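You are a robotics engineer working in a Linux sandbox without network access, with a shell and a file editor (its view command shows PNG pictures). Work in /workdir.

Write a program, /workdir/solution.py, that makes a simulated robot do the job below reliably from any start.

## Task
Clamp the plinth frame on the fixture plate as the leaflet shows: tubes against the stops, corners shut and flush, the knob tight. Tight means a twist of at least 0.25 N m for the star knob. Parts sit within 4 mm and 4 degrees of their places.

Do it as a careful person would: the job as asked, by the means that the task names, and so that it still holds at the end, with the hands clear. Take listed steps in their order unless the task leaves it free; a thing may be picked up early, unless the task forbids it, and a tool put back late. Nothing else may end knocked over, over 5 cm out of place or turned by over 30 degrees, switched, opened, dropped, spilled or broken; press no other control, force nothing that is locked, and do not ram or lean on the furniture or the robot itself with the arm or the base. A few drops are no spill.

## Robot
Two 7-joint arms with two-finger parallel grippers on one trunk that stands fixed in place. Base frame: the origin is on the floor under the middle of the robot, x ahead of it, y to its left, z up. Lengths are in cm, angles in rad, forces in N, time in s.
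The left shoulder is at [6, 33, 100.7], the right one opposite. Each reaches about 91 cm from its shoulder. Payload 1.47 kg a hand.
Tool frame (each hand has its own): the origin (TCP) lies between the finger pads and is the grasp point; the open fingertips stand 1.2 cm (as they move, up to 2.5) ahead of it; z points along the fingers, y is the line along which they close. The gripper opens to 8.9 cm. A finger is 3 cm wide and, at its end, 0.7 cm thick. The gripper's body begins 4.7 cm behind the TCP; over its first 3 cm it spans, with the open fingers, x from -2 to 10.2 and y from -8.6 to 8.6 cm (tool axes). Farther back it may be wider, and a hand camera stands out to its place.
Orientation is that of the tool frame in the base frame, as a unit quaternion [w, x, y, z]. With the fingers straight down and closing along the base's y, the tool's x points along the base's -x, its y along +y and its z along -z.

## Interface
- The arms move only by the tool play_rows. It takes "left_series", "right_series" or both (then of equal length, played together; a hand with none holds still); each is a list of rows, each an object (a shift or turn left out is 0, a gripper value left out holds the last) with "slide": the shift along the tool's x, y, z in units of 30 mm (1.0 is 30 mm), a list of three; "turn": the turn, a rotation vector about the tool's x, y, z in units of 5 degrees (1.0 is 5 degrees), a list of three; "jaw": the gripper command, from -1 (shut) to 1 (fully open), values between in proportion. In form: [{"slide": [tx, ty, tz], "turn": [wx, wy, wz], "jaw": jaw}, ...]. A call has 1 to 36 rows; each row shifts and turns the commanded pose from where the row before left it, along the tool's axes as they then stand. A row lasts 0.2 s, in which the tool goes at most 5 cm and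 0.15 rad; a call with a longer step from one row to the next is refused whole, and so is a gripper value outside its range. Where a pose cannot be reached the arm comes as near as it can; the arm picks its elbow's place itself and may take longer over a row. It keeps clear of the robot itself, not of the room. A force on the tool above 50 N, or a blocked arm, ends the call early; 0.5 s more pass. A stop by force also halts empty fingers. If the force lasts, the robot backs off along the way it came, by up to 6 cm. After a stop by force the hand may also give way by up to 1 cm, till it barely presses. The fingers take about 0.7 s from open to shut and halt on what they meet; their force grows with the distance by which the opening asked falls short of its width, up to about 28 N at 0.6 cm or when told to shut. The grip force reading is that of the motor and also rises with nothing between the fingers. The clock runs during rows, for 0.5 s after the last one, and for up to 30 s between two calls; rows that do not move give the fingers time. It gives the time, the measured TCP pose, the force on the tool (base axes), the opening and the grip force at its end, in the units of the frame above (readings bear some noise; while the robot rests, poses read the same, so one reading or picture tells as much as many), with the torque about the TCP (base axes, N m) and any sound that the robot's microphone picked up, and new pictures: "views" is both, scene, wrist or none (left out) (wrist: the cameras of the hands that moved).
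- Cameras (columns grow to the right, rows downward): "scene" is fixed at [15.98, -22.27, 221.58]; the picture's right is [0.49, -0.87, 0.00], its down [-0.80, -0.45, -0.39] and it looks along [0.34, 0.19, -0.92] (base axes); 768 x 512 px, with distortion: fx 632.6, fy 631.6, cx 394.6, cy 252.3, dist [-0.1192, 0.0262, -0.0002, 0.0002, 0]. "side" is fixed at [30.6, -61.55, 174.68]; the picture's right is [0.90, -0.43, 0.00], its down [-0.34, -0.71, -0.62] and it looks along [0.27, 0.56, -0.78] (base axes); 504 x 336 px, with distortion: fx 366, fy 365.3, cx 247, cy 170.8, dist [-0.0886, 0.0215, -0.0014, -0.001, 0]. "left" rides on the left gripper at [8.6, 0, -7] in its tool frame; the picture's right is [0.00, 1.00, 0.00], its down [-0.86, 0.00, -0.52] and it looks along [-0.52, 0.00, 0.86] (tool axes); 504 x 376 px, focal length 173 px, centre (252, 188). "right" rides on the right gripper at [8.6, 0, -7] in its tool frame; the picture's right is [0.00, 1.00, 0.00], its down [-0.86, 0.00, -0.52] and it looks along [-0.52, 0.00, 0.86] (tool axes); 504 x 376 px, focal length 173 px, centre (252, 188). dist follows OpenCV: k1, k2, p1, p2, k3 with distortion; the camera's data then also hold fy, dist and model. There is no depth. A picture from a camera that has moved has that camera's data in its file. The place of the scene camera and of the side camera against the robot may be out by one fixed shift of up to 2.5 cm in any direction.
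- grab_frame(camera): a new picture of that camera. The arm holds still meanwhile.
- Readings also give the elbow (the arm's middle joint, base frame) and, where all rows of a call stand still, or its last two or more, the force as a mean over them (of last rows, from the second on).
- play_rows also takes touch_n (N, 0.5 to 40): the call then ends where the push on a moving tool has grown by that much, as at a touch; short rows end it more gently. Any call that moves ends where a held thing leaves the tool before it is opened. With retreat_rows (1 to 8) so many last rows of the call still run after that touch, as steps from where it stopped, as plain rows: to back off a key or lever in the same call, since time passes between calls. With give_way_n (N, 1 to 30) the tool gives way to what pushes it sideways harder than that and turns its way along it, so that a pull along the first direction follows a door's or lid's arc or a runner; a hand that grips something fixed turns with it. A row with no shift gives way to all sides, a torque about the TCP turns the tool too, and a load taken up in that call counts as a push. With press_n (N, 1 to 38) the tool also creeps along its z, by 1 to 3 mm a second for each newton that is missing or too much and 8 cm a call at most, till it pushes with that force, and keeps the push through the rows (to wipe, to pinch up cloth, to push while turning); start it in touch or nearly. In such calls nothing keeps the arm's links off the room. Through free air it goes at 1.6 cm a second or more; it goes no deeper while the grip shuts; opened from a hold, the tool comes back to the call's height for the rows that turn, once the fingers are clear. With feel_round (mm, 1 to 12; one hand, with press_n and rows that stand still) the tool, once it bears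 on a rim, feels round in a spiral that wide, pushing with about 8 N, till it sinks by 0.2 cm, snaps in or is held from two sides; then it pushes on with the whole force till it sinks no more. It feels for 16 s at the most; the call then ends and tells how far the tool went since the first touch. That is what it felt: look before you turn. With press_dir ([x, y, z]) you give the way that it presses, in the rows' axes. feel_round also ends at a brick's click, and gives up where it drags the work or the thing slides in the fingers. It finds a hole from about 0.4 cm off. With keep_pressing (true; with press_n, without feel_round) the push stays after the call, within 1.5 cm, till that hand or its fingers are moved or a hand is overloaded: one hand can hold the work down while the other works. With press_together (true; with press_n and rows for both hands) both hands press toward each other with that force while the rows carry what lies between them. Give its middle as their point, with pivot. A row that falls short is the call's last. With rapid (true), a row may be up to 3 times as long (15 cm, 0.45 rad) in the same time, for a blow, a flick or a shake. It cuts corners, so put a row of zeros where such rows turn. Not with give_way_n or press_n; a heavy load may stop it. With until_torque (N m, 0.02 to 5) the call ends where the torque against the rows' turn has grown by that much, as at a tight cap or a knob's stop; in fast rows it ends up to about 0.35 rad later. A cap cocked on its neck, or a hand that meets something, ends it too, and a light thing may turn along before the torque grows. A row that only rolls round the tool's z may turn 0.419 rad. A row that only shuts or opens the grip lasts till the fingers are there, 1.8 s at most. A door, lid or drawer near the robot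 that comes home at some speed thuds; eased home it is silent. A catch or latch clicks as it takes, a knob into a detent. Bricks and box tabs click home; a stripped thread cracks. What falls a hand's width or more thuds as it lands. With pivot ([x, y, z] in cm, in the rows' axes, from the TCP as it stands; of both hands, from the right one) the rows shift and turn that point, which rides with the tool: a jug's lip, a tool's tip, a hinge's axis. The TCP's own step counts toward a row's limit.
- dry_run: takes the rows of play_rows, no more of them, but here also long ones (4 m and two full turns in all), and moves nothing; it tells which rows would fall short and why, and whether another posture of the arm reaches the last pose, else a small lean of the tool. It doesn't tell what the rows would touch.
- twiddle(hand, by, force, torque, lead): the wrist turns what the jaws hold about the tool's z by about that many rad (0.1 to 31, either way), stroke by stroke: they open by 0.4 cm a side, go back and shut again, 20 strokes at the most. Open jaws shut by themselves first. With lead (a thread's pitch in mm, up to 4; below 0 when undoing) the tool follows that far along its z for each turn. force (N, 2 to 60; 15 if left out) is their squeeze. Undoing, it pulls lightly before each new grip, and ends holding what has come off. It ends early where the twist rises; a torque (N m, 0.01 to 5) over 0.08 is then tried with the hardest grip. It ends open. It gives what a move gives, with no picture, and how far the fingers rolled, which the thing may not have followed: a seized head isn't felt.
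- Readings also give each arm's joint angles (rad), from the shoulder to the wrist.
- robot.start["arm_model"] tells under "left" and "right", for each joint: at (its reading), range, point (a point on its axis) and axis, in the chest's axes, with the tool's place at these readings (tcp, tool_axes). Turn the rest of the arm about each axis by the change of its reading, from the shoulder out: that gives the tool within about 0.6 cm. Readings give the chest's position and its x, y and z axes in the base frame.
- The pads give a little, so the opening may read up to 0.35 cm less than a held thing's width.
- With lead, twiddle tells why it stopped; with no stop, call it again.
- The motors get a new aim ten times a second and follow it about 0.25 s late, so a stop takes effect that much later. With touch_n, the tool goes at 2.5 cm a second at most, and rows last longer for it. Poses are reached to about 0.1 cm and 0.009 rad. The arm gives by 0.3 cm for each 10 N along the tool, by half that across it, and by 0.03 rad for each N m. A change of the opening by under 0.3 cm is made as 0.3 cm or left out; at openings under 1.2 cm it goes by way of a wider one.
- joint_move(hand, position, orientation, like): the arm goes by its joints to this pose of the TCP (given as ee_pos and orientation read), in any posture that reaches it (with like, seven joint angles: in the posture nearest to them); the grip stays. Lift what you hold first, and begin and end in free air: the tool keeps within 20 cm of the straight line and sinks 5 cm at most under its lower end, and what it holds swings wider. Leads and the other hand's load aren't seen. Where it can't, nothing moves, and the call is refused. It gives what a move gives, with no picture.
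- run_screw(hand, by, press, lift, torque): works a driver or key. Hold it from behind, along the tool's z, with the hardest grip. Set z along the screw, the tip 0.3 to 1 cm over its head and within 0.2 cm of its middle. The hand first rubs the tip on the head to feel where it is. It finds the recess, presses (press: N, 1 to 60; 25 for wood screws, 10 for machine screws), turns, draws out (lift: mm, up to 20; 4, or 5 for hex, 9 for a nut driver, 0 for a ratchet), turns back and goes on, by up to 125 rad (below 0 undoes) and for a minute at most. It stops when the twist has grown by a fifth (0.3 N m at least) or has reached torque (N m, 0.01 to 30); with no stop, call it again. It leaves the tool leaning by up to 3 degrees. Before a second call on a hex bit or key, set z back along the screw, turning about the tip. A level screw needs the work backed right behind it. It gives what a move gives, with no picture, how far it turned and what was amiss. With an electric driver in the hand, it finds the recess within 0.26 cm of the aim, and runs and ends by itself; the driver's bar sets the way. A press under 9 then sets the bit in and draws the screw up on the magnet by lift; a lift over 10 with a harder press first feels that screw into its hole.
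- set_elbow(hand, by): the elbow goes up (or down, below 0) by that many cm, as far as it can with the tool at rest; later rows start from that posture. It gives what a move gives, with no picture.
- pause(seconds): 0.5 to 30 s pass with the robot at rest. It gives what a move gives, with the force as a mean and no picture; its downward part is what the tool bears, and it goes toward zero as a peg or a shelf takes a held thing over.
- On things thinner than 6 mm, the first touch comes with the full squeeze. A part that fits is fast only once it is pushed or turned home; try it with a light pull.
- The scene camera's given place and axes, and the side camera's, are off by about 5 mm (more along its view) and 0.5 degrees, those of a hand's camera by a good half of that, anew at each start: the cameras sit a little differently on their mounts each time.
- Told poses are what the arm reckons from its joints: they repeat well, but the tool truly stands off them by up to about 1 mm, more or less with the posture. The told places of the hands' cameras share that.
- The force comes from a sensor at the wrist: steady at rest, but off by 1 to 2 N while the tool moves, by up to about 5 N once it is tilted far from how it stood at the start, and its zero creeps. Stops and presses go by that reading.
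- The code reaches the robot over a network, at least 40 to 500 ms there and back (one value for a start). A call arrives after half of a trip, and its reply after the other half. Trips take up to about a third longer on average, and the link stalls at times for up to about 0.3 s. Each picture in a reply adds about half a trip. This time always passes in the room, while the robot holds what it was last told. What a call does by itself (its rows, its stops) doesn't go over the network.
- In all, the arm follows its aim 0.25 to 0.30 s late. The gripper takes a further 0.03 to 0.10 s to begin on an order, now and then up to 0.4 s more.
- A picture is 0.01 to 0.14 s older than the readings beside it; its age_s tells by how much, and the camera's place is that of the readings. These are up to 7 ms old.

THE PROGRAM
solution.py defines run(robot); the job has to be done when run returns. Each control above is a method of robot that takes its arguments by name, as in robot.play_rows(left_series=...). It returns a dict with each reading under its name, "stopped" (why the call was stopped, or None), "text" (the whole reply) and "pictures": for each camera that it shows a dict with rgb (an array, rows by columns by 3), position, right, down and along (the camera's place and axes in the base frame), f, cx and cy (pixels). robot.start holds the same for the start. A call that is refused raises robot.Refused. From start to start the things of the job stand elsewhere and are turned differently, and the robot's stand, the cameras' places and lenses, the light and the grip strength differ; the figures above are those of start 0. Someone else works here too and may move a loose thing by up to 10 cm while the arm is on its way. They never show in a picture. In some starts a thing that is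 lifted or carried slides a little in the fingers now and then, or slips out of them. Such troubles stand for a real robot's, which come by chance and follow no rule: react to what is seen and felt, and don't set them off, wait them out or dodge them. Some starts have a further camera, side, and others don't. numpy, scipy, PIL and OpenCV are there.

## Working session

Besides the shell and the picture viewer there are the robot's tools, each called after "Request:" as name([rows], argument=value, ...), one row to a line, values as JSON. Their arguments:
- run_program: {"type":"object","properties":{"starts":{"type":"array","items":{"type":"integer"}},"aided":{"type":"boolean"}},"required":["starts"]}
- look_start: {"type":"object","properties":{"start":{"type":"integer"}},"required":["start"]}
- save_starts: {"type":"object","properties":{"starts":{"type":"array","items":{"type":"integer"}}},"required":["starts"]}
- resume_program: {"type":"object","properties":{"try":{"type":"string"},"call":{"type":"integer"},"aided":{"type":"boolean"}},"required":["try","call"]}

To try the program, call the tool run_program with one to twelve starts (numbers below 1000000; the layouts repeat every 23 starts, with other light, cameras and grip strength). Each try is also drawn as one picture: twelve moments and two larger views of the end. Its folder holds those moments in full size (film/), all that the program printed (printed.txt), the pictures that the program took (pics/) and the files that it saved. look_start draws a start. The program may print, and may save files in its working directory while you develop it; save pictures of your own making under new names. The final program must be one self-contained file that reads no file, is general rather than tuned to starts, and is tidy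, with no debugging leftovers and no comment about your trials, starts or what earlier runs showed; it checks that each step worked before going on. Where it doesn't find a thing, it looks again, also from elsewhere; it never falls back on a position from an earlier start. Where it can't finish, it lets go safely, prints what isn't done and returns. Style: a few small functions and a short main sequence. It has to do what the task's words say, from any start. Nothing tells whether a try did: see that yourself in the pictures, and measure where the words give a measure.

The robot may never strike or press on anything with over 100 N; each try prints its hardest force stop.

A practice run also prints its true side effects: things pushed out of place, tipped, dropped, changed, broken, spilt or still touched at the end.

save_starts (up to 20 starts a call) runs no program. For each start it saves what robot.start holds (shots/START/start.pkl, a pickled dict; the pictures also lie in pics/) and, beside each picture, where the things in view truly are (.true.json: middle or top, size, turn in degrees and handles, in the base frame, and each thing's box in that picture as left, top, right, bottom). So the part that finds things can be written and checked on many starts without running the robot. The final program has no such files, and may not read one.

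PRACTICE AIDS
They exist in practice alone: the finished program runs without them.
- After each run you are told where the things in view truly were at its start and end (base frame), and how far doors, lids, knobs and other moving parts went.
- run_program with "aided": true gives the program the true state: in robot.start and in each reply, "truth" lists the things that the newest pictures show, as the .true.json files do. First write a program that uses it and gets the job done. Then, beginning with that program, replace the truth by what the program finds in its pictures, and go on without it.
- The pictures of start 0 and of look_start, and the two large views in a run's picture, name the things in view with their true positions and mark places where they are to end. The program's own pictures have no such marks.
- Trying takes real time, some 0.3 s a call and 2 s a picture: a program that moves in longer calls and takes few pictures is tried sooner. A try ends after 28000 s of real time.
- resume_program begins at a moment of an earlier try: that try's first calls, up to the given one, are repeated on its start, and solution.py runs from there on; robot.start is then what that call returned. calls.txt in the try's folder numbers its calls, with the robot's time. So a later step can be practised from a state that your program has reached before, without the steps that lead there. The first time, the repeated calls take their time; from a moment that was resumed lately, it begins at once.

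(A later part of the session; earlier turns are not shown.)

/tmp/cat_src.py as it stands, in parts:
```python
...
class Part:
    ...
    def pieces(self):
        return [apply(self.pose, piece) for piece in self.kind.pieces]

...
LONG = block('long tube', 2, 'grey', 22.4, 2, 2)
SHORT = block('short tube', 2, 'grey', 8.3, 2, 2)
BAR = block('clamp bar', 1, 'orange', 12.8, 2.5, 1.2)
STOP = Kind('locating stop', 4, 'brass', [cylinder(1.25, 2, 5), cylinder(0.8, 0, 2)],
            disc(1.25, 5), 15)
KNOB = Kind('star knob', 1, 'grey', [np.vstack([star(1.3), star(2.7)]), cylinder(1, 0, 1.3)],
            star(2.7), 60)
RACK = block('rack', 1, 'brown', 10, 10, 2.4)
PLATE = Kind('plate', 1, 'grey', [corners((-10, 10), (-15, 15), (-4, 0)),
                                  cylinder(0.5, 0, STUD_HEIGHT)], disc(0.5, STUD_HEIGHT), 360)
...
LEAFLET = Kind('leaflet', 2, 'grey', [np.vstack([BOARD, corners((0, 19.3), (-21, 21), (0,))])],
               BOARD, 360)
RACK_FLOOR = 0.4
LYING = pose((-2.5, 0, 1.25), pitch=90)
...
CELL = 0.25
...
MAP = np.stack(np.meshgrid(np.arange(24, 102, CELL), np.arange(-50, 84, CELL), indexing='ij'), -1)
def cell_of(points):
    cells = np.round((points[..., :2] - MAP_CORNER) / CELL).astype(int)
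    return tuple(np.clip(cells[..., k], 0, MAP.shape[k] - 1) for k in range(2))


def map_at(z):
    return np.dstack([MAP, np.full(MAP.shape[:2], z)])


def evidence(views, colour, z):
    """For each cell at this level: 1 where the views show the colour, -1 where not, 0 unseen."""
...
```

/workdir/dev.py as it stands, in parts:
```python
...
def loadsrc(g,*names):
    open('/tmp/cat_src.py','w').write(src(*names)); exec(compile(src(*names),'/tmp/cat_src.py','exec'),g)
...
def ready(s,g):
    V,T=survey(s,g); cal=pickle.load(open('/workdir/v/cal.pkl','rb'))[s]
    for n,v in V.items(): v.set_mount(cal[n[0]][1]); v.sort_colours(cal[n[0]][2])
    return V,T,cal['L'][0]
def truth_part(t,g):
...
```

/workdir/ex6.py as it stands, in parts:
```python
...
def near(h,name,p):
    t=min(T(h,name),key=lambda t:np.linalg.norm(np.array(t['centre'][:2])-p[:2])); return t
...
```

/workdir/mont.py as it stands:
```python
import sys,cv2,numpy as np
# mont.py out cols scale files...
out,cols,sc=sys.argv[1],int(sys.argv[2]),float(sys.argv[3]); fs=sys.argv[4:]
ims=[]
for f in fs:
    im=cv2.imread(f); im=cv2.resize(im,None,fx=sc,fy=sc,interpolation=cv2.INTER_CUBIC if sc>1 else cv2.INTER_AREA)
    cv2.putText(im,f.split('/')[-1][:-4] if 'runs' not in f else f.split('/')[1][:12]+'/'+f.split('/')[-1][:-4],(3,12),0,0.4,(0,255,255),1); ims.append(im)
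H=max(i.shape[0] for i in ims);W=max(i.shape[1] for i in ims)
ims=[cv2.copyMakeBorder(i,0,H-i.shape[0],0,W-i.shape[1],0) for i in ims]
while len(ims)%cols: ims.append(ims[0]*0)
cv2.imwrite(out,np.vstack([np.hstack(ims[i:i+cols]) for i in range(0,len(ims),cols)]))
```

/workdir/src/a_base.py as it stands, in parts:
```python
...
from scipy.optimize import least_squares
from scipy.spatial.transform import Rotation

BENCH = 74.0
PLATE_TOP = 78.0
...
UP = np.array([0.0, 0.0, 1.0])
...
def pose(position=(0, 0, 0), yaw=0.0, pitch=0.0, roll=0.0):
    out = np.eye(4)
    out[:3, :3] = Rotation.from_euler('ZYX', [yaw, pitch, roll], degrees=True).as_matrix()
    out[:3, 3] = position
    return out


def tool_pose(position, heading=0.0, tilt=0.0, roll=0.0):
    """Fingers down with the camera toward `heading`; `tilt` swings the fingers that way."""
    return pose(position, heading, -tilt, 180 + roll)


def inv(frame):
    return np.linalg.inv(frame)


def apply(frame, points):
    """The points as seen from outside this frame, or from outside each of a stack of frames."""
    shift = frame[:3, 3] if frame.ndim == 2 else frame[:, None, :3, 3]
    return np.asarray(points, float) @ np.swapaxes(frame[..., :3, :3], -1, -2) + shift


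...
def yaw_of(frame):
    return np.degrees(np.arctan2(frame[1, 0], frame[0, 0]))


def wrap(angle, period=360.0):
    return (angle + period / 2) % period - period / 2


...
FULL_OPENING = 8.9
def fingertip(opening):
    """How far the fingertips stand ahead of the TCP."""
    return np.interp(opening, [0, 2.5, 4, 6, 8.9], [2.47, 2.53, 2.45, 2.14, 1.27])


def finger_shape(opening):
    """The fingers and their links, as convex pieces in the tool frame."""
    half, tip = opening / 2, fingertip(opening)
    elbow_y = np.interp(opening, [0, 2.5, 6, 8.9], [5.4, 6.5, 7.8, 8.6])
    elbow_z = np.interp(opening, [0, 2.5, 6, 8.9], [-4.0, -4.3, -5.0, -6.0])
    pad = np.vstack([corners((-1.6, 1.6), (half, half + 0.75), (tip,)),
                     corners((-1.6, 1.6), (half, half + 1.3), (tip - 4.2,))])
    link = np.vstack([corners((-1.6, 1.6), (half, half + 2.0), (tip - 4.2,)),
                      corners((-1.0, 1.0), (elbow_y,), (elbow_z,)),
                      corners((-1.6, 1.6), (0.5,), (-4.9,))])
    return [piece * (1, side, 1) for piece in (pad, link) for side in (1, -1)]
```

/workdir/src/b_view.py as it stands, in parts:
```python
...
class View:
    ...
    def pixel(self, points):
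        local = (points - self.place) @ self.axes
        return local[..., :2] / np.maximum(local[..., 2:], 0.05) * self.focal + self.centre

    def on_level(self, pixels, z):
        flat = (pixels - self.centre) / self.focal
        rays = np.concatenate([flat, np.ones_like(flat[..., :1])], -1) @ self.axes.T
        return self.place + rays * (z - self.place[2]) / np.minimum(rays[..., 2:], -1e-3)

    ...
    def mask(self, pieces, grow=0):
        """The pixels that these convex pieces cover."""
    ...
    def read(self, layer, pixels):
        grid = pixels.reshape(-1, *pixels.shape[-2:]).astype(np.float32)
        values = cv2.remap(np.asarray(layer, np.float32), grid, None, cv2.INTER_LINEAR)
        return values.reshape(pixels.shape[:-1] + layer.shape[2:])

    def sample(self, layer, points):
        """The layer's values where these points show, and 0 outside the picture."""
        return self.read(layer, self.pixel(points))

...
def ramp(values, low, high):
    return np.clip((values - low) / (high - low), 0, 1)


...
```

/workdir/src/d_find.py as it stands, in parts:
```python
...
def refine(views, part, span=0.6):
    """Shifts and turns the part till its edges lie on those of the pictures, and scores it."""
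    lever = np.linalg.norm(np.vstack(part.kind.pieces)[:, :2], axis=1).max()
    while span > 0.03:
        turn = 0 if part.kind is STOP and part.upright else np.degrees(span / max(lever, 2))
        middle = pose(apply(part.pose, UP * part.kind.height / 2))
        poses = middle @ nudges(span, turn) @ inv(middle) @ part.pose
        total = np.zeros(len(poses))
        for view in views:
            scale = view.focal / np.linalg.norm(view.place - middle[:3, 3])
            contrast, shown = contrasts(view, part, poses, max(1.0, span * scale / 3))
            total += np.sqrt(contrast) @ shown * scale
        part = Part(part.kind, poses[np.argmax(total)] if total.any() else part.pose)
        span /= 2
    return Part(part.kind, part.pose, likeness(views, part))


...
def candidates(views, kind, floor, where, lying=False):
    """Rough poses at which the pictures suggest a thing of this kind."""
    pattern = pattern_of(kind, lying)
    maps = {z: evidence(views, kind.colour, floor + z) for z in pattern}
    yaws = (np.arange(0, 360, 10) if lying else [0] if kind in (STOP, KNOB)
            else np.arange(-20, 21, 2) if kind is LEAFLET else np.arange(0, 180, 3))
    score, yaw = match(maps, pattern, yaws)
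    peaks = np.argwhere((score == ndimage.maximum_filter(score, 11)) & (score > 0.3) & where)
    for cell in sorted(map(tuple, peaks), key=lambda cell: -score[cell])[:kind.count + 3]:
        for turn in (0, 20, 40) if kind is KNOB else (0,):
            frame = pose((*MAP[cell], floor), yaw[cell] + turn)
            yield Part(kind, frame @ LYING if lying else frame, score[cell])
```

```bash
cd /workdir && python3 - <<'E'
s=open('/workdir/src/a_base.py').read()
s=s.replace("from scipy.spatial.transform","from scipy.spatial import ConvexHull\nfrom scipy.spatial.transform")
open('/workdir/src/a_base.py','w').write(s)
s=open('/workdir/src/d_find.py').read()
s=s.replace("""        for turn in (0, 20, 40) if kind is KNOB else (0,):
            frame = pose((*MAP[cell], floor), yaw[cell] + turn)
            yield Part(kind, frame @ LYING if lying else frame, score[cell])
""","""        frame = pose((*MAP[cell], floor), yaw[cell])
        yield Part(kind, frame @ LYING if lying else frame, score[cell])
""")
s=s.replace("""        turn = 0 if part.kind is STOP and part.upright else np.degrees(span / max(lever, 2))
""","""        turn = 0 if part.kind is STOP and part.upright else np.degrees(span / lever)
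        turn *= 2 if part.kind is KNOB else 1
""")
open('/workdir/src/d_find.py','w').write(s)
E
cat > src/e_bench.py <<'E'


# ---------------------------------------------------------------- the bench as a height map

def stamp(heights, pieces):
    """Raises the map to the upper faces of these convex pieces."""
    for piece in pieces:
        low, high = cell_of(piece.min(axis=0)), cell_of(piece.max(axis=0))
        window = np.s_[low[0]:high[0] + 1, low[1]:high[1] + 1]
        rim, faces = ConvexHull(piece[:, :2]).equations, ConvexHull(piece).equations
        roof = faces[faces[:, 2] > 0.05]
        inside = (MAP[window] @ rim[:, :2].T + rim[:, 2]).max(axis=-1) < CELL / 4
        top = (-(MAP[window] @ roof[:, :2].T + roof[:, 3]) / roof[:, 2]).min(axis=-1)
        heights[window] = np.maximum(heights[window], np.where(inside, top, 0))
    return heights


def widen(heights, by):
    size = 2 * round(by / CELL) + 1
    return cv2.dilate(heights, cv2.getStructuringElement(cv2.MORPH_ELLIPSE, (size, size)))


def footprint(part):
    return stamp(np.zeros(MAP.shape[:2], np.float32), part.pieces) > 0


def bench_top(views):
    """The cells of the bench's top."""
    wood = ndimage.binary_opening(evidence(views, 'wood', BENCH) > 0.7, np.ones((13, 13)))
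    hull = cv2.convexHull(np.argwhere(wood)[:, ::-1].astype(np.int32))
    return cv2.fillConvexPoly(np.zeros(wood.shape, np.uint8), hull, 1) > 0


def clutter(views, top, known):
    """The heights of whatever else stands on the bench: space that no view sees through."""
    pixels = np.dstack(np.indices(views[0].clear.shape)[::-1]).astype(float)
    inner, layers = ndimage.binary_erosion(top, iterations=3), []
    for view in views:
        wood = view.clear & (view.layers['wood'] > 0.5)
        told = view.mask([piece for part in known for piece in part.pieces], grow=3)
        other = view.clear & ~wood & ~told & inner[cell_of(view.on_level(pixels, BENCH))]
        layers.append(np.dstack([wood, other]))
    heights = np.full(MAP.shape[:2], BENCH, np.float32)
    rising = np.ones(MAP.shape[:2], bool)
    for z in np.arange(BENCH + 0.5, BENCH + CLUTTER_HEIGHT, 1.0):
        votes = sum(view.sample(layer, map_at(z)) for view, layer in zip(views, layers))
        solid = ndimage.binary_opening((votes[..., 0] < 0.5) & (votes[..., 1] > 1.5), np.ones((3, 3)))
        rising = solid & ndimage.binary_dilation(rising, iterations=3)
        heights[rising] = z + 0.5
    return heights


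CLUTTER_HEIGHT = 7.0


class Bench:
    """What is known to stand on the bench."""

    def __init__(self, plate):
        self.plate = Part(PLATE, plate)
        self.fixtures, self.fitted, self.loose = [], [], []
        self.clutter = self.top = None

    def heights(self, without=None):
        things = [self.plate] + self.fixtures + self.fitted + self.loose
        return stamp(self.clutter.copy(), [p for t in things if t is not without for p in t.pieces])

    def screen(self, view):
        """Tells a view what the plate and the leaflets hide in it."""
        view.plate = view.mask(self.plate.pieces[:1], grow=1)
        boards = [thing.pieces[0] for thing in self.fixtures if thing.kind is LEAFLET]
        view.clear &= ~view.mask(boards, grow=2)
        return view

    def settle(self, part):
        """Lifts a stop that stands in the rack to the floor of its hole."""
        racked = any(thing.kind is RACK and footprint(thing)[cell_of(part.pose[:3, 3])]
                     for thing in self.fixtures)
        if racked and part.kind is STOP and part.upright:
            part.pose[2, 3] = BENCH + RACK_FLOOR
        return part

    def find(self, views, kind, taken):
        """The things of this kind in the views, but for those already fitted."""
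        where, found = widen(self.top.astype(np.uint8), 1.0) > 0, []
        for lying in (False, True) if kind is STOP else (False,):
            for rough in candidates(views, kind, BENCH, where & ~taken, lying):
                part = refine(views, self.settle(rough), 0.8)
                part.score = (part.score + rough.score) / 2
                found.append(part)
        chosen = []
        for part in sorted(found, key=lambda part: -part.score):
            cells = footprint(part)
            wanted = len(chosen) + sum(done.kind is kind for done in self.fitted) < kind.count
            sure = part.score > (0.5 if kind is LEAFLET else 0.68)
            if wanted and sure and taken[cells].mean() < 0.25:
                chosen.append(part)
                taken |= cells & (kind is not RACK)
        return chosen

    def take_stock(self, views):
        self.fixtures, self.loose = [], []
        self.top = bench_top([self.screen(view) for view in views])
        taken = np.zeros(MAP.shape[:2], bool)
        self.fixtures = self.find(views, LEAFLET, taken)
        self.fixtures += self.find([self.screen(view) for view in views], RACK, taken)
        for kind in (LONG, SHORT, BAR, KNOB, STOP):
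            self.loose += self.find(views, kind, taken)
        known = [self.plate] + self.fixtures + self.fitted + self.loose
        self.clutter = clutter(views, self.top, known)
E
cat > t_stock.py <<'E'
from dev import *
import sys
loadsrc(globals(),'a','b','c','d','e')
def cen(p): return apply(p.pose,UP*p.kind.height/2)
for s in map(int,sys.argv[1:]):
    V,T,plate=ready(s,globals()); t0=time.time()
    views=[V[a+str(i)] for a in 'LR' for i in range(4)]
    TP=[p for p in (truth_part(t,globals()) for t in T) if p]
    b=Bench(plate); b.take_stock(views); line=[]
    for r in b.fixtures+b.loose:
        tp=[p for p in TP if p.kind is r.kind and p.upright==r.upright]
        p=min(tp,key=lambda p:np.linalg.norm(cen(r)-cen(p))) if tp else None
        e=np.linalg.norm(cen(r)-cen(p)) if p else 99
        ax=(lambda q: yaw_of(q.pose) if q.upright else np.degrees(np.arctan2(q.pose[1,2],q.pose[0,2])))
        a=0 if p is None or (r.kind is STOP and r.upright) else wrap(ax(r)-ax(p),{RACK:90,STOP:360}.get(r.kind,r.kind.period))
        line.append('%s %.2f/%.2f/%.0f'%(r.kind.name[:3],r.score,e,a))
    print(s,len(b.loose),' '.join(line),'%.1fs'%(time.time()-t0),flush=True)
    H=b.heights(); im=cv2.applyColorMap(np.clip((H-74)*28,0,255).astype(np.uint8),cv2.COLORMAP_TURBO); im[~b.top&(H==74)]=0
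    im[(b.clutter>74)&(np.indices(H.shape).sum(0)%4==0)]=255
    cv2.imwrite(f'v/h{s}.png',im[::-1,::-1][:,60:])
    pickle.dump(([(p.kind.name,p.pose) for p in b.fixtures],[(p.kind.name,p.pose) for p in b.loose],b.clutter,b.top,plate),open(f'v/bench{s}.pkl','wb'))
E
export OMP_NUM_THREADS=1 OPENBLAS_NUM_THREADS=1; python3 t_stock.py $(seq 0 11) > v/o1.txt & python3 t_stock.py $(seq 12 22) > v/o2.txt; wait; cat v/o1.txt v/o2.txt; python3 mont.py v/m.png 4 1.0 $(for s in $(seq 0 22); do echo v/h$s.png; done)
```

```text
0 10 lea 0.79/0.32/-0 lea 0.57/62.57/-3 lon 0.94/0.32/-0 lon 0.93/0.27/-1 sho 0.94/0.23/0 sho 0.89/0.37/-0 cla 0.92/0.12/0 sta 0.94/0.09/-0 loc 0.92/0.09/0 loc 0.91/0.51/0 loc 0.91/0.45/0 loc 0.86/0.17/0 8.1s
1 10 lea 0.79/0.18/0 lea 0.57/63.27/1 rac 0.69/0.07/0 lon 0.95/0.17/-0 lon 0.93/0.25/0 sho 0.96/0.21/-1 sho 0.88/0.29/0 cla 0.94/0.06/-0 sta 0.89/0.06/-0 loc 0.92/0.10/0 loc 0.91/0.04/0 loc 0.91/0.05/0 loc 0.72/0.05/0 7.2s
2 10 lea 0.80/0.21/0 lea 0.59/64.06/0 rac 0.89/0.11/-0 lon 0.89/0.24/-0 lon 0.87/0.26/0 sho 0.88/0.23/-2 sho 0.77/0.61/-1 cla 0.79/0.16/-3 sta 0.91/0.08/-0 loc 0.91/0.08/0 loc 0.89/0.08/0 loc 0.87/0.07/0 loc 0.79/0.15/89 7.4s
3 10 lea 0.79/0.09/0 lea 0.58/63.74/0 lon 0.93/0.19/-0 lon 0.90/0.14/0 sho 0.94/0.10/-0 sho 0.93/0.10/-0 cla 0.95/0.02/0 sta 0.93/0.07/1 loc 0.91/0.41/0 loc 0.88/0.24/0 loc 0.85/0.23/0 loc 0.85/0.40/0 7.5s
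4 10 lea 0.79/0.08/-0 rac 0.69/0.21/0 lon 0.95/0.18/-0 lon 0.89/0.13/-0 sho 0.95/0.16/-0 sho 0.93/0.19/0 cla 0.93/0.05/0 sta 0.89/0.26/-0 loc 0.92/0.07/0 loc 0.92/0.25/0 loc 0.90/0.36/0 loc 0.88/0.18/-87 7.6s
5 10 lea 0.79/0.12/-0 lea 0.60/64.55/-0 rac 0.68/0.07/-0 lon 0.94/0.12/-0 lon 0.93/0.07/-0 sho 0.93/0.15/1 sho 0.87/0.11/-0 cla 0.94/0.09/-0 sta 0.93/0.07/-1 loc 0.92/0.08/0 loc 0.90/0.13/0 loc 0.89/0.12/0 loc 0.75/0.07/0 7.9s
6 10 lea 0.77/0.17/-0 lea 0.57/64.94/-1 rac 0.80/0.10/0 lon 0.88/0.08/-0 lon 0.88/0.19/0 sho 0.93/0.18/0 sho 0.92/0.21/1 cla 0.93/0.12/1 sta 0.81/0.14/-1 loc 0.92/0.15/0 loc 0.92/0.25/0 loc 0.90/0.35/0 loc 0.89/0.24/0 7.8s
7 10 lea 0.76/0.14/0 lea 0.57/64.17/0 lon 0.87/0.17/0 lon 0.87/0.15/0 sho 0.94/0.13/0 sho 0.91/0.04/-0 cla 0.92/0.14/1 sta 0.87/0.27/0 loc 0.90/0.42/0 loc 0.89/0.40/0 loc 0.88/0.15/0 loc 0.84/0.17/0 7.8s
8 10 lea 0.78/0.03/-0 lea 0.60/65.69/-2 rac 0.79/0.19/0 lon 0.94/0.05/0 lon 0.93/0.06/0 sho 0.95/0.11/0 sho 0.91/0.05/-1 cla 0.87/0.05/-0 sta 0.93/0.14/1 loc 0.91/0.26/0 loc 0.90/0.19/0 loc 0.89/0.27/0 loc 0.73/0.09/0 7.6s
9 10 lea 0.79/0.25/0 lea 0.60/63.55/-1 lon 0.89/0.17/-1 lon 0.89/0.15/0 sho 0.94/0.19/-0 sho 0.90/0.27/1 cla 0.93/0.02/-0 sta 0.91/0.15/1 loc 0.92/0.45/0 loc 0.92/0.42/0 loc 0.89/0.20/0 loc 0.83/0.20/0 7.4s
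10 9 lea 0.79/0.12/-0 lea 0.55/63.65/-0 rac 0.92/0.07/0 lon 0.94/0.19/-0 lon 0.93/0.20/-0 sho 0.95/0.14/0 cla 0.95/0.10/1 sta 0.94/0.12/1 loc 0.93/0.07/0 loc 0.90/0.15/0 loc 0.90/0.13/0 loc 0.88/0.08/90 7.1s
11 10 lea 0.78/0.07/-0 lea 0.57/63.80/0 rac 0.91/0.02/-0 lon 0.93/0.18/-0 lon 0.77/0.14/1 sho 0.94/0.16/0 sho 0.94/0.15/0 cla 0.94/0.02/0 sta 0.94/0.15/1 loc 0.91/0.20/0 loc 0.90/0.11/0 loc 0.89/0.16/0 loc 0.87/0.12/87 7.3s
12 10 lea 0.78/0.17/0 lea 0.56/64.35/0 rac 0.68/0.10/-0 lon 0.95/0.13/0 lon 0.93/0.08/0 sho 0.93/0.20/1 sho 0.92/0.27/2 cla 0.92/0.11/-0 sta 0.93/0.09/-0 loc 0.92/0.17/0 loc 0.92/0.10/0 loc 0.91/0.21/0 loc 0.88/0.13/0 7.9s
13 9 lea 0.78/0.08/-0 lea 0.58/64.57/-1 rac 0.75/0.08/-0 lon 0.93/0.02/0 lon 0.89/0.08/-0 sho 0.95/0.18/-0 sho 0.94/0.03/0 cla 0.94/0.02/1 sta 0.94/0.06/-1 loc 0.92/0.08/0 loc 0.89/0.07/90 loc 0.80/0.05/-90 7.0s
14 10 lea 0.79/0.05/0 lea 0.59/63.87/0 rac 0.79/0.08/0 lon 0.93/0.05/0 lon 0.93/0.08/-0 sho 0.94/0.09/-0 sho 0.91/0.07/1 cla 0.91/0.14/1 sta 0.89/0.14/-1 loc 0.92/0.08/0 loc 0.90/0.07/0 loc 0.88/0.16/0 loc 0.84/0.22/-89 7.3s
15 10 lea 0.78/0.16/-0 lea 0.58/64.94/-1 rac 0.92/0.06/0 lon 0.94/0.02/-0 lon 0.93/0.08/-0 sho 0.96/0.16/-0 sho 0.95/0.10/-1 cla 0.95/0.02/0 sta 0.95/0.09/0 loc 0.91/0.04/0 loc 0.91/0.04/0 loc 0.90/0.04/0 loc 0.89/0.06/0 7.4s
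16 10 lea 0.79/0.07/0 lea 0.57/63.92/0 rac 0.68/0.07/-0 lon 0.91/0.05/0 lon 0.82/0.05/0 sho 0.93/0.02/-0 sho 0.92/0.05/1 cla 0.95/0.09/0 sta 0.93/0.10/2 loc 0.92/0.09/0 loc 0.88/0.09/0 loc 0.88/0.10/0 loc 0.84/0.07/0 7.7s
17 10 lea 0.78/0.19/0 lea 0.57/62.71/1 lon 0.94/0.25/-0 lon 0.82/0.22/0 sho 0.90/0.37/-0 sho 0.89/0.31/-0 cla 0.80/0.13/-1 sta 0.95/0.11/-0 loc 0.92/0.41/0 loc 0.91/0.07/0 loc 0.91/0.18/0 loc 0.86/0.40/0 7.8s
18 10 lea 0.78/0.18/-0 lea 0.57/61.50/-0 rac 0.82/0.10/-1 lon 0.80/0.26/-0 lon 0.74/0.35/-0 sho 0.85/0.97/1 sho 0.72/0.25/-1 cla 0.92/0.34/-1 sta 0.86/0.15/-0 loc 0.91/0.07/0 loc 0.90/0.21/0 loc 0.88/0.10/0 loc 0.87/0.18/0 7.7s
19 10 lea 0.79/0.04/0 lea 0.58/65.67/1 lon 0.95/0.13/0 lon 0.94/0.10/0 sho 0.95/0.09/-0 sho 0.94/0.22/-0 cla 0.94/0.06/0 sta 0.91/0.22/0 loc 0.92/0.41/0 loc 0.90/0.24/0 loc 0.90/0.41/0 loc 0.87/0.03/0 7.7s
20 10 lea 0.78/0.02/0 lea 0.58/63.78/0 rac 0.78/0.08/-0 lon 0.93/0.08/0 lon 0.93/0.06/-0 sho 0.93/0.04/-0 sho 0.92/0.11/1 cla 0.94/0.05/-0 sta 0.93/0.21/1 loc 0.92/0.12/0 loc 0.91/0.11/0 loc 0.90/0.18/0 loc 0.87/0.22/0 7.8s
21 10 lea 0.79/0.34/0 lea 0.56/67.73/1 rac 0.85/0.11/0 lon 0.96/0.13/1 lon 0.94/0.14/-0 sho 0.96/0.07/-0 sho 0.95/0.05/0 cla 0.90/0.24/-0 sta 0.83/0.08/1 loc 0.92/0.12/0 loc 0.91/0.13/0 loc 0.91/0.10/0 loc 0.84/0.10/0 7.5s
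22 10 lea 0.78/0.20/0 lea 0.58/62.71/0 rac 0.77/0.08/-0 lon 0.88/0.14/-0 lon 0.86/0.11/-0 sho 0.94/0.03/-0 sho 0.92/0.25/0 cla 0.95/0.13/-1 sta 0.92/0.07/-1 loc 0.93/0.16/0 loc 0.89/0.17/0 loc 0.87/0.19/0 loc 0.86/0.35/0 7.3s
```

View /workdir/v/m.png

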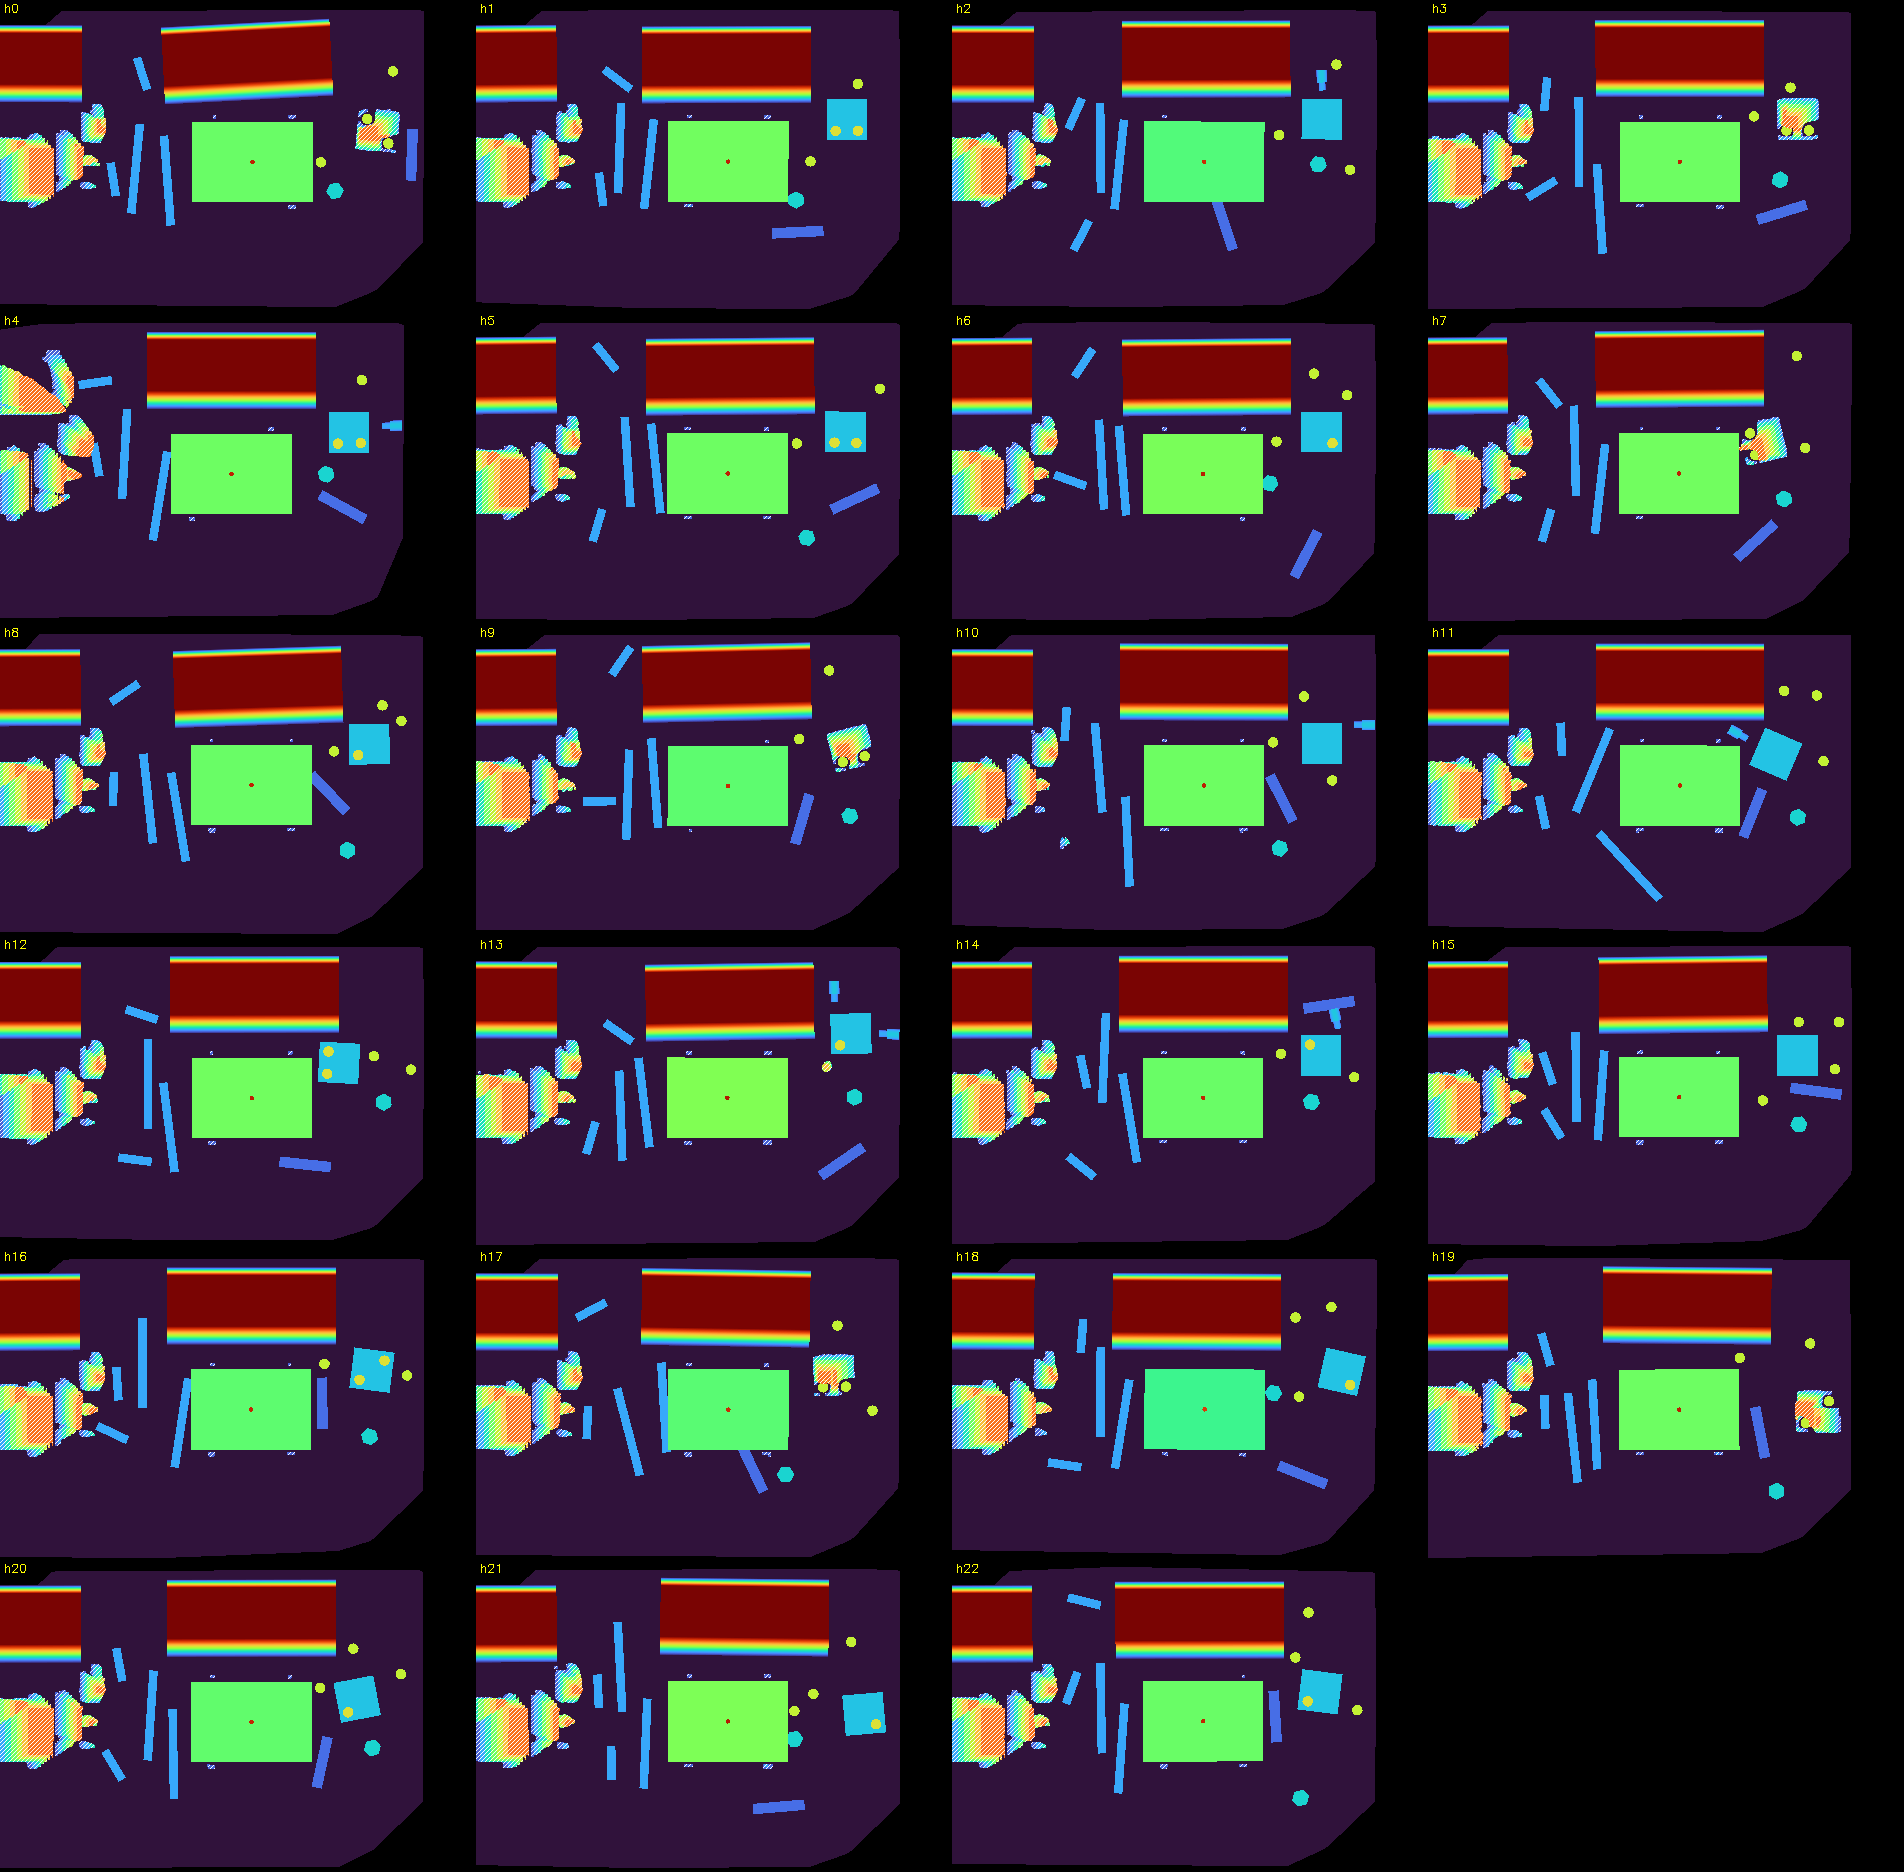

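```bash
cd /workdir && cat > src/g_plan.py <<'E'


# ---------------------------------------------------------------- choosing grasps

SHOULDER = np.array([6.0, 33.0, 100.7])
TRAVEL_HEIGHT = 89.0
FINGER_GAP = 0.6
NO_WAY = 1e6


@dataclass(eq=False)
class Grasp:
    pose: np.ndarray  # of the tool, in the part's frame
    width: float
    cost: float


def grasps(width, lowest, offsets, tilts, turn=0.0):
    """Grasps across `width`, with the pads' lowest corner that far over the part's foot."""
    out = []
    for (offset, cost), tilt in itertools.product(offsets.items(), tilts):
        tip = (offset, 0, lowest + 1.6 * abs(np.sin(np.radians(tilt))))
        tool = pose(yaw=turn) @ tool_pose(tip, 0, tilt) @ pose(-UP * fingertip(width))
        out.append(Grasp(tool, width, cost))
    return out


TILTS = (-20, -10, 0, 10, 20, 30, 40, 50, 57)
GRASPS = {
    LONG: grasps(2, 0.3, {1.2: 0, 0: 0.3, -1.5: 0.8, 2.5: 0.8, -3: 2, 4: 2.5}, TILTS[:6]),
    SHORT: grasps(2, 0.3, {-1.4: 0, -2.2: 0.5, 0: 0, 1.4: 0.3, 2.4: 1}, TILTS)
    + grasps(8.3, 0.3, {0: 2, 0.6: 2}, TILTS[2:], turn=90),
    BAR: grasps(2.5, 0.2, {0: 0, 1.2: 0.3, -1.2: 0.4, 2.4: 1.2, -2.4: 1.5}, TILTS[:7]),
    KNOB: grasps(3.7, 0.8, {0: 0, 0.5: 0.6, -0.5: 0.6}, TILTS[:6]),
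    STOP: grasps(2.5, 2.35, {0: 0, 0.45: 0.2, -0.45: 0.2}, (-55, -45, -35, -25) + TILTS[1:])
    + [Grasp(inv(LYING) @ grasp.pose, grasp.width, grasp.cost) for grasp in
       grasps(2.5, 0.25, {1: 0}, TILTS) + grasps(5, 0.25, {0: 1}, TILTS, turn=90)],
}


def shell(near, far, step):
    """Points on the solid between two rectangles, each given as (x0, x1, y0, y1, z)."""
    sizes = [max(end[k + 1] - end[k] for end in (near, far)) for k in (0, 2)] + [far[4] - near[4]]
    u, v, w = np.meshgrid(*[np.linspace(0, 1, int(abs(size) / step) + 2) for size in sizes])
    skin = (u % 1 == 0) | (v % 1 == 0) | (w % 1 == 0)
    x0, x1, y0, y1, z = (np.array(near) + np.outer(w[skin], np.subtract(far, near))).T
    return np.stack([x0 + u[skin] * (x1 - x0), y0 + v[skin] * (y1 - y0), z], -1)


BODY = np.vstack([shell((-2.5, 3.5, -5.5, 5.5, -4.3), (-4.4, 4.4, -5.6, 5.6, -15), 1.3),
                  shell((-6.5, -3, -2.5, 2.5, -7.5), (-6.5, -3, -2.5, 2.5, -12.5), 1.0),
                  shell((7, 11.2, -1.9, 1.9, -5.8), (7, 11.2, -1.9, 1.9, -10), 1.0),
                  shell((4, 11, -2, 2, -10), (4, 7, -2, 2, -16), 1.5),
                  shell((-5.5, 5.5, -5.5, 5.5, -15), (-6.5, 6.5, -6.5, 6.5, -31), 2.5)])


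def finger_points(width):
    """Points on the fingers and their links, all the way from just open to shut on `width`."""
    opening = min(width + 2 * FINGER_GAP, FULL_OPENING)
    inner, outer, tip = width / 2 + 0.3, opening / 2, fingertip(width)
    elbow_y, elbow_z = finger_elbow(opening)
    finger = np.vstack([
        shell((-1.6, 1.6, inner, outer + 0.75, tip), (-1.6, 1.6, inner, outer + 1.3, tip - 4.2), 0.5),
        shell((-1.7, 1.7, inner, outer + 2.2, tip - 4.0), (-1.7, 1.7, 1, elbow_y + 0.5, elbow_z + 0.4), 0.9)])
    return np.vstack([finger, finger * (1, -1, 1)])


def strain(side, tools):
    """What these tool poses cost an arm, in reach and in wrist posture."""
    shoulder, ahead = SHOULDER * (1, side, 1), tools[:, :3, 2]
    stretch = 0.0
    for lift in (0.0, np.maximum(TRAVEL_HEIGHT - tools[:, 2:3, 3], 0)):
        way = shoulder - (tools[:, :3, 3] + lift * UP - 24.7 * ahead)
        axial = np.sum(way * ahead, axis=1)
        radial = np.linalg.norm(way - axial[:, None] * ahead, axis=1)
        stretch = np.maximum(stretch, np.hypot(axial, radial - 7.6))
    way = tools[:, :2, 3] - shoulder[:2]
    heading, tilt = np.degrees([np.arctan2(tools[:, 1, 1], tools[:, 0, 1]), np.arcsin(tools[:, 2, 0])])
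    twist = abs(wrap(heading - 90) - np.degrees(np.arctan2(way[:, 1], way[:, 0])))
    cost = (tilt / 30) ** 2 * np.where(tilt < 0, 1.5, 1) + (twist / 110) ** 2 + ramp(stretch, 60, 64.3)
    fit = (abs(tools[:, 2, 1]) < 0.03) & (ahead[:, 2] < -0.4) & (twist < 140) & (stretch < 64.3)
    return np.where(fit, cost, NO_WAY)


class Room:
    """The space that a hand has when it takes or sets down one part."""

    def __init__(self, bench, part):
        heights = bench.heights(without=part)
        self.finger_maps = [(widen(heights, 0.25), NO_WAY), (widen(heights, 0.5), 1.5), (widen(heights, 1.0), 0.7)]
        self.body_map = widen(heights, 1.0)

    def cost(self, tool, width):
        body, fingers = apply(tool, BODY), apply(tool, finger_points(width))
        if (body[:, 2] < self.body_map[cell_of(body)]).any():
            return NO_WAY
        cells = cell_of(fingers)
        return sum(cost for heights, cost in self.finger_maps if (fingers[:, 2] < heights[cells]).any())

    def holds(self, hand, kind, frame):
        """For each grasp of a part that lies so: its cost, and the part's pose as that grasp sees it."""
        turns = np.array([frame @ pose(yaw=yaw) for yaw in np.arange(0, 360, kind.period)])
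        out = []
        for grasp in GRASPS[kind]:
            tools = turns @ grasp.pose
            costs, best = strain(hand.side, tools), (NO_WAY, None)
            for k in np.argsort(costs):
                if costs[k] < best[0]:
                    best = min(best, (costs[k] + self.cost(tools[k], grasp.width), turns[k]), key=first)
            out.append(best)
        return out


def first(items):
    return items[0]


@dataclass
class Carry:
    """One move of a part by one hand; `start` and `end` are the part's poses."""
    cost: float
    hand: Hand = None
    grasp: Grasp = None
    start: np.ndarray = None
    end: np.ndarray = None


def best_carry(kind, takes, sets, allowed=lambda grasp: True):
    options = [Carry(take[0] + put[0] + grasp.cost, hand, grasp, take[1], put[1])
               for hand in takes for grasp, take, put in zip(GRASPS[kind], takes[hand], sets[hand])
               if allowed(grasp)]
    return min(options, key=lambda carry: carry.cost)


def resting_places(bench, part):
    """Free places in front of the plate, where either hand can take the part anew."""
    crowded = (widen(bench.heights(without=part), 2.0) > BENCH + 0.1) | (widen(1.0 - bench.top, 4.0) > 0)
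    lying = part.kind is STOP and not part.upright
    turns = range(-90, 91, 45) if lying else [0] if part.kind.period < 180 else (0, -45, 45, 90)
    for turn in turns:
        spots = [pose(apply(bench.plate.pose, (x, y, BENCH - PLATE_TOP)), 180 * lying + turn)
                 for x in (-16, -19, -22) for y in (0, -8, 8, -16, 16, -24, 24)]
        spots = [spot @ LYING if lying else spot for spot in spots]
        free = (spot for spot in spots if not (crowded & footprint(Part(part.kind, spot))).any())
        yield from itertools.islice(free, 2)


def plan(bench, hands, part, goal):
    """The first carry of the cheapest way to the goal, that way's cost, and whether it ends there."""
    room, kind = Room(bench, part), part.kind

    def holds(frame):
        return {hand: room.holds(hand, kind, frame) for hand in hands}

    def final(grasp):
        return kind is not KNOB or np.allclose(grasp.pose[:2, 2:], 0)

    takes, sets = holds(part.pose), holds(goal)
    direct = best_carry(kind, takes, sets, final)
    ways = [(direct.cost, direct, True)]
    if direct.cost > REGRASP_COST + 2 and best_carry(kind, takes, takes).cost < NO_WAY:
        for spot in resting_places(bench, part):
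            rests = holds(spot)
            there = best_carry(kind, takes, rests)
            ways.append((there.cost + best_carry(kind, rests, sets, final).cost + REGRASP_COST, there, False))
    return min(ways, key=first)


REGRASP_COST = 2.0
E
python3 - <<'E'
s=open('/workdir/src/a_base.py').read()
s=s.replace('''def finger_shape(opening):''','''def finger_elbow(opening):
    """Where the fingers' links stand out farthest, as y and z in the tool frame."""
    openings = [0, 2.5, 6, 8.9]
    return np.interp(opening, openings, [5.4, 6.5, 7.8, 8.6]), np.interp(opening, openings, [-4, -4.3, -5, -6])


def finger_shape(opening):''')
s=s.replace('''    elbow_y = np.interp(opening, [0, 2.5, 6, 8.9], [5.4, 6.5, 7.8, 8.6])
    elbow_z = np.interp(opening, [0, 2.5, 6, 8.9], [-4.0, -4.3, -5.0, -6.0])
''','''    elbow_y, elbow_z = finger_elbow(opening)
''')
open('/workdir/src/a_base.py','w').write(s)
s=open('/workdir/src/e_bench.py').read()
s=s.replace("sure = part.score > (0.5 if kind is LEAFLET else 0.68)","sure = part.score > (0.45 if kind in (LEAFLET, RACK) else 0.66)")
open('/workdir/src/e_bench.py','w').write(s)
E
python3 - <<'E'
from dev import *
loadsrc(globals(),'a','b','c','d','e')
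ims=[]
for s,c in ((13,None),(1,(61.5,-14.7)),(5,(69.1,-11.4)),(8,(70.3,-14.7))):
    V,T,plate=ready(s,globals())
    if c is None:
        print([t['centre'] for t in T if t['name']=='locating stop']); c=[t['centre'] for t in T if t['name']=='locating stop' and t['centre'][2]==76.5][0][:2]
    row=[]
    for n in ('L0','L2','L3','R0','R1','R2','R3'):
        v=V[n]; u=v.pixel(np.array([*c,77.]))
        f=lambda a:cv2.resize(cv2.getRectSubPix(a.astype(np.float32),(60,60),tuple(map(float,u))),None,fx=2,fy=2,interpolation=cv2.INTER_NEAREST)
        row.append(np.hstack([f(v.rgb[...,::-1]),f(np.dstack([v.layers['brass']*255]*2+[255*~v.clear]))]))
    ims.append(np.hstack(row))
cv2.imwrite('v/m.png',np.vstack(ims))
E
```

```text
[[74.6, -22.1, 76.9], [88.0, -20.7, 75.3], [69.2, -18.8, 76.5], [77.4, -34.4, 75.3]][ WARN:0@0.655] global loadsave.cpp:1063 imwrite_ Unsupported depth image for selected encoder is fallbacked to CV_8U.
```

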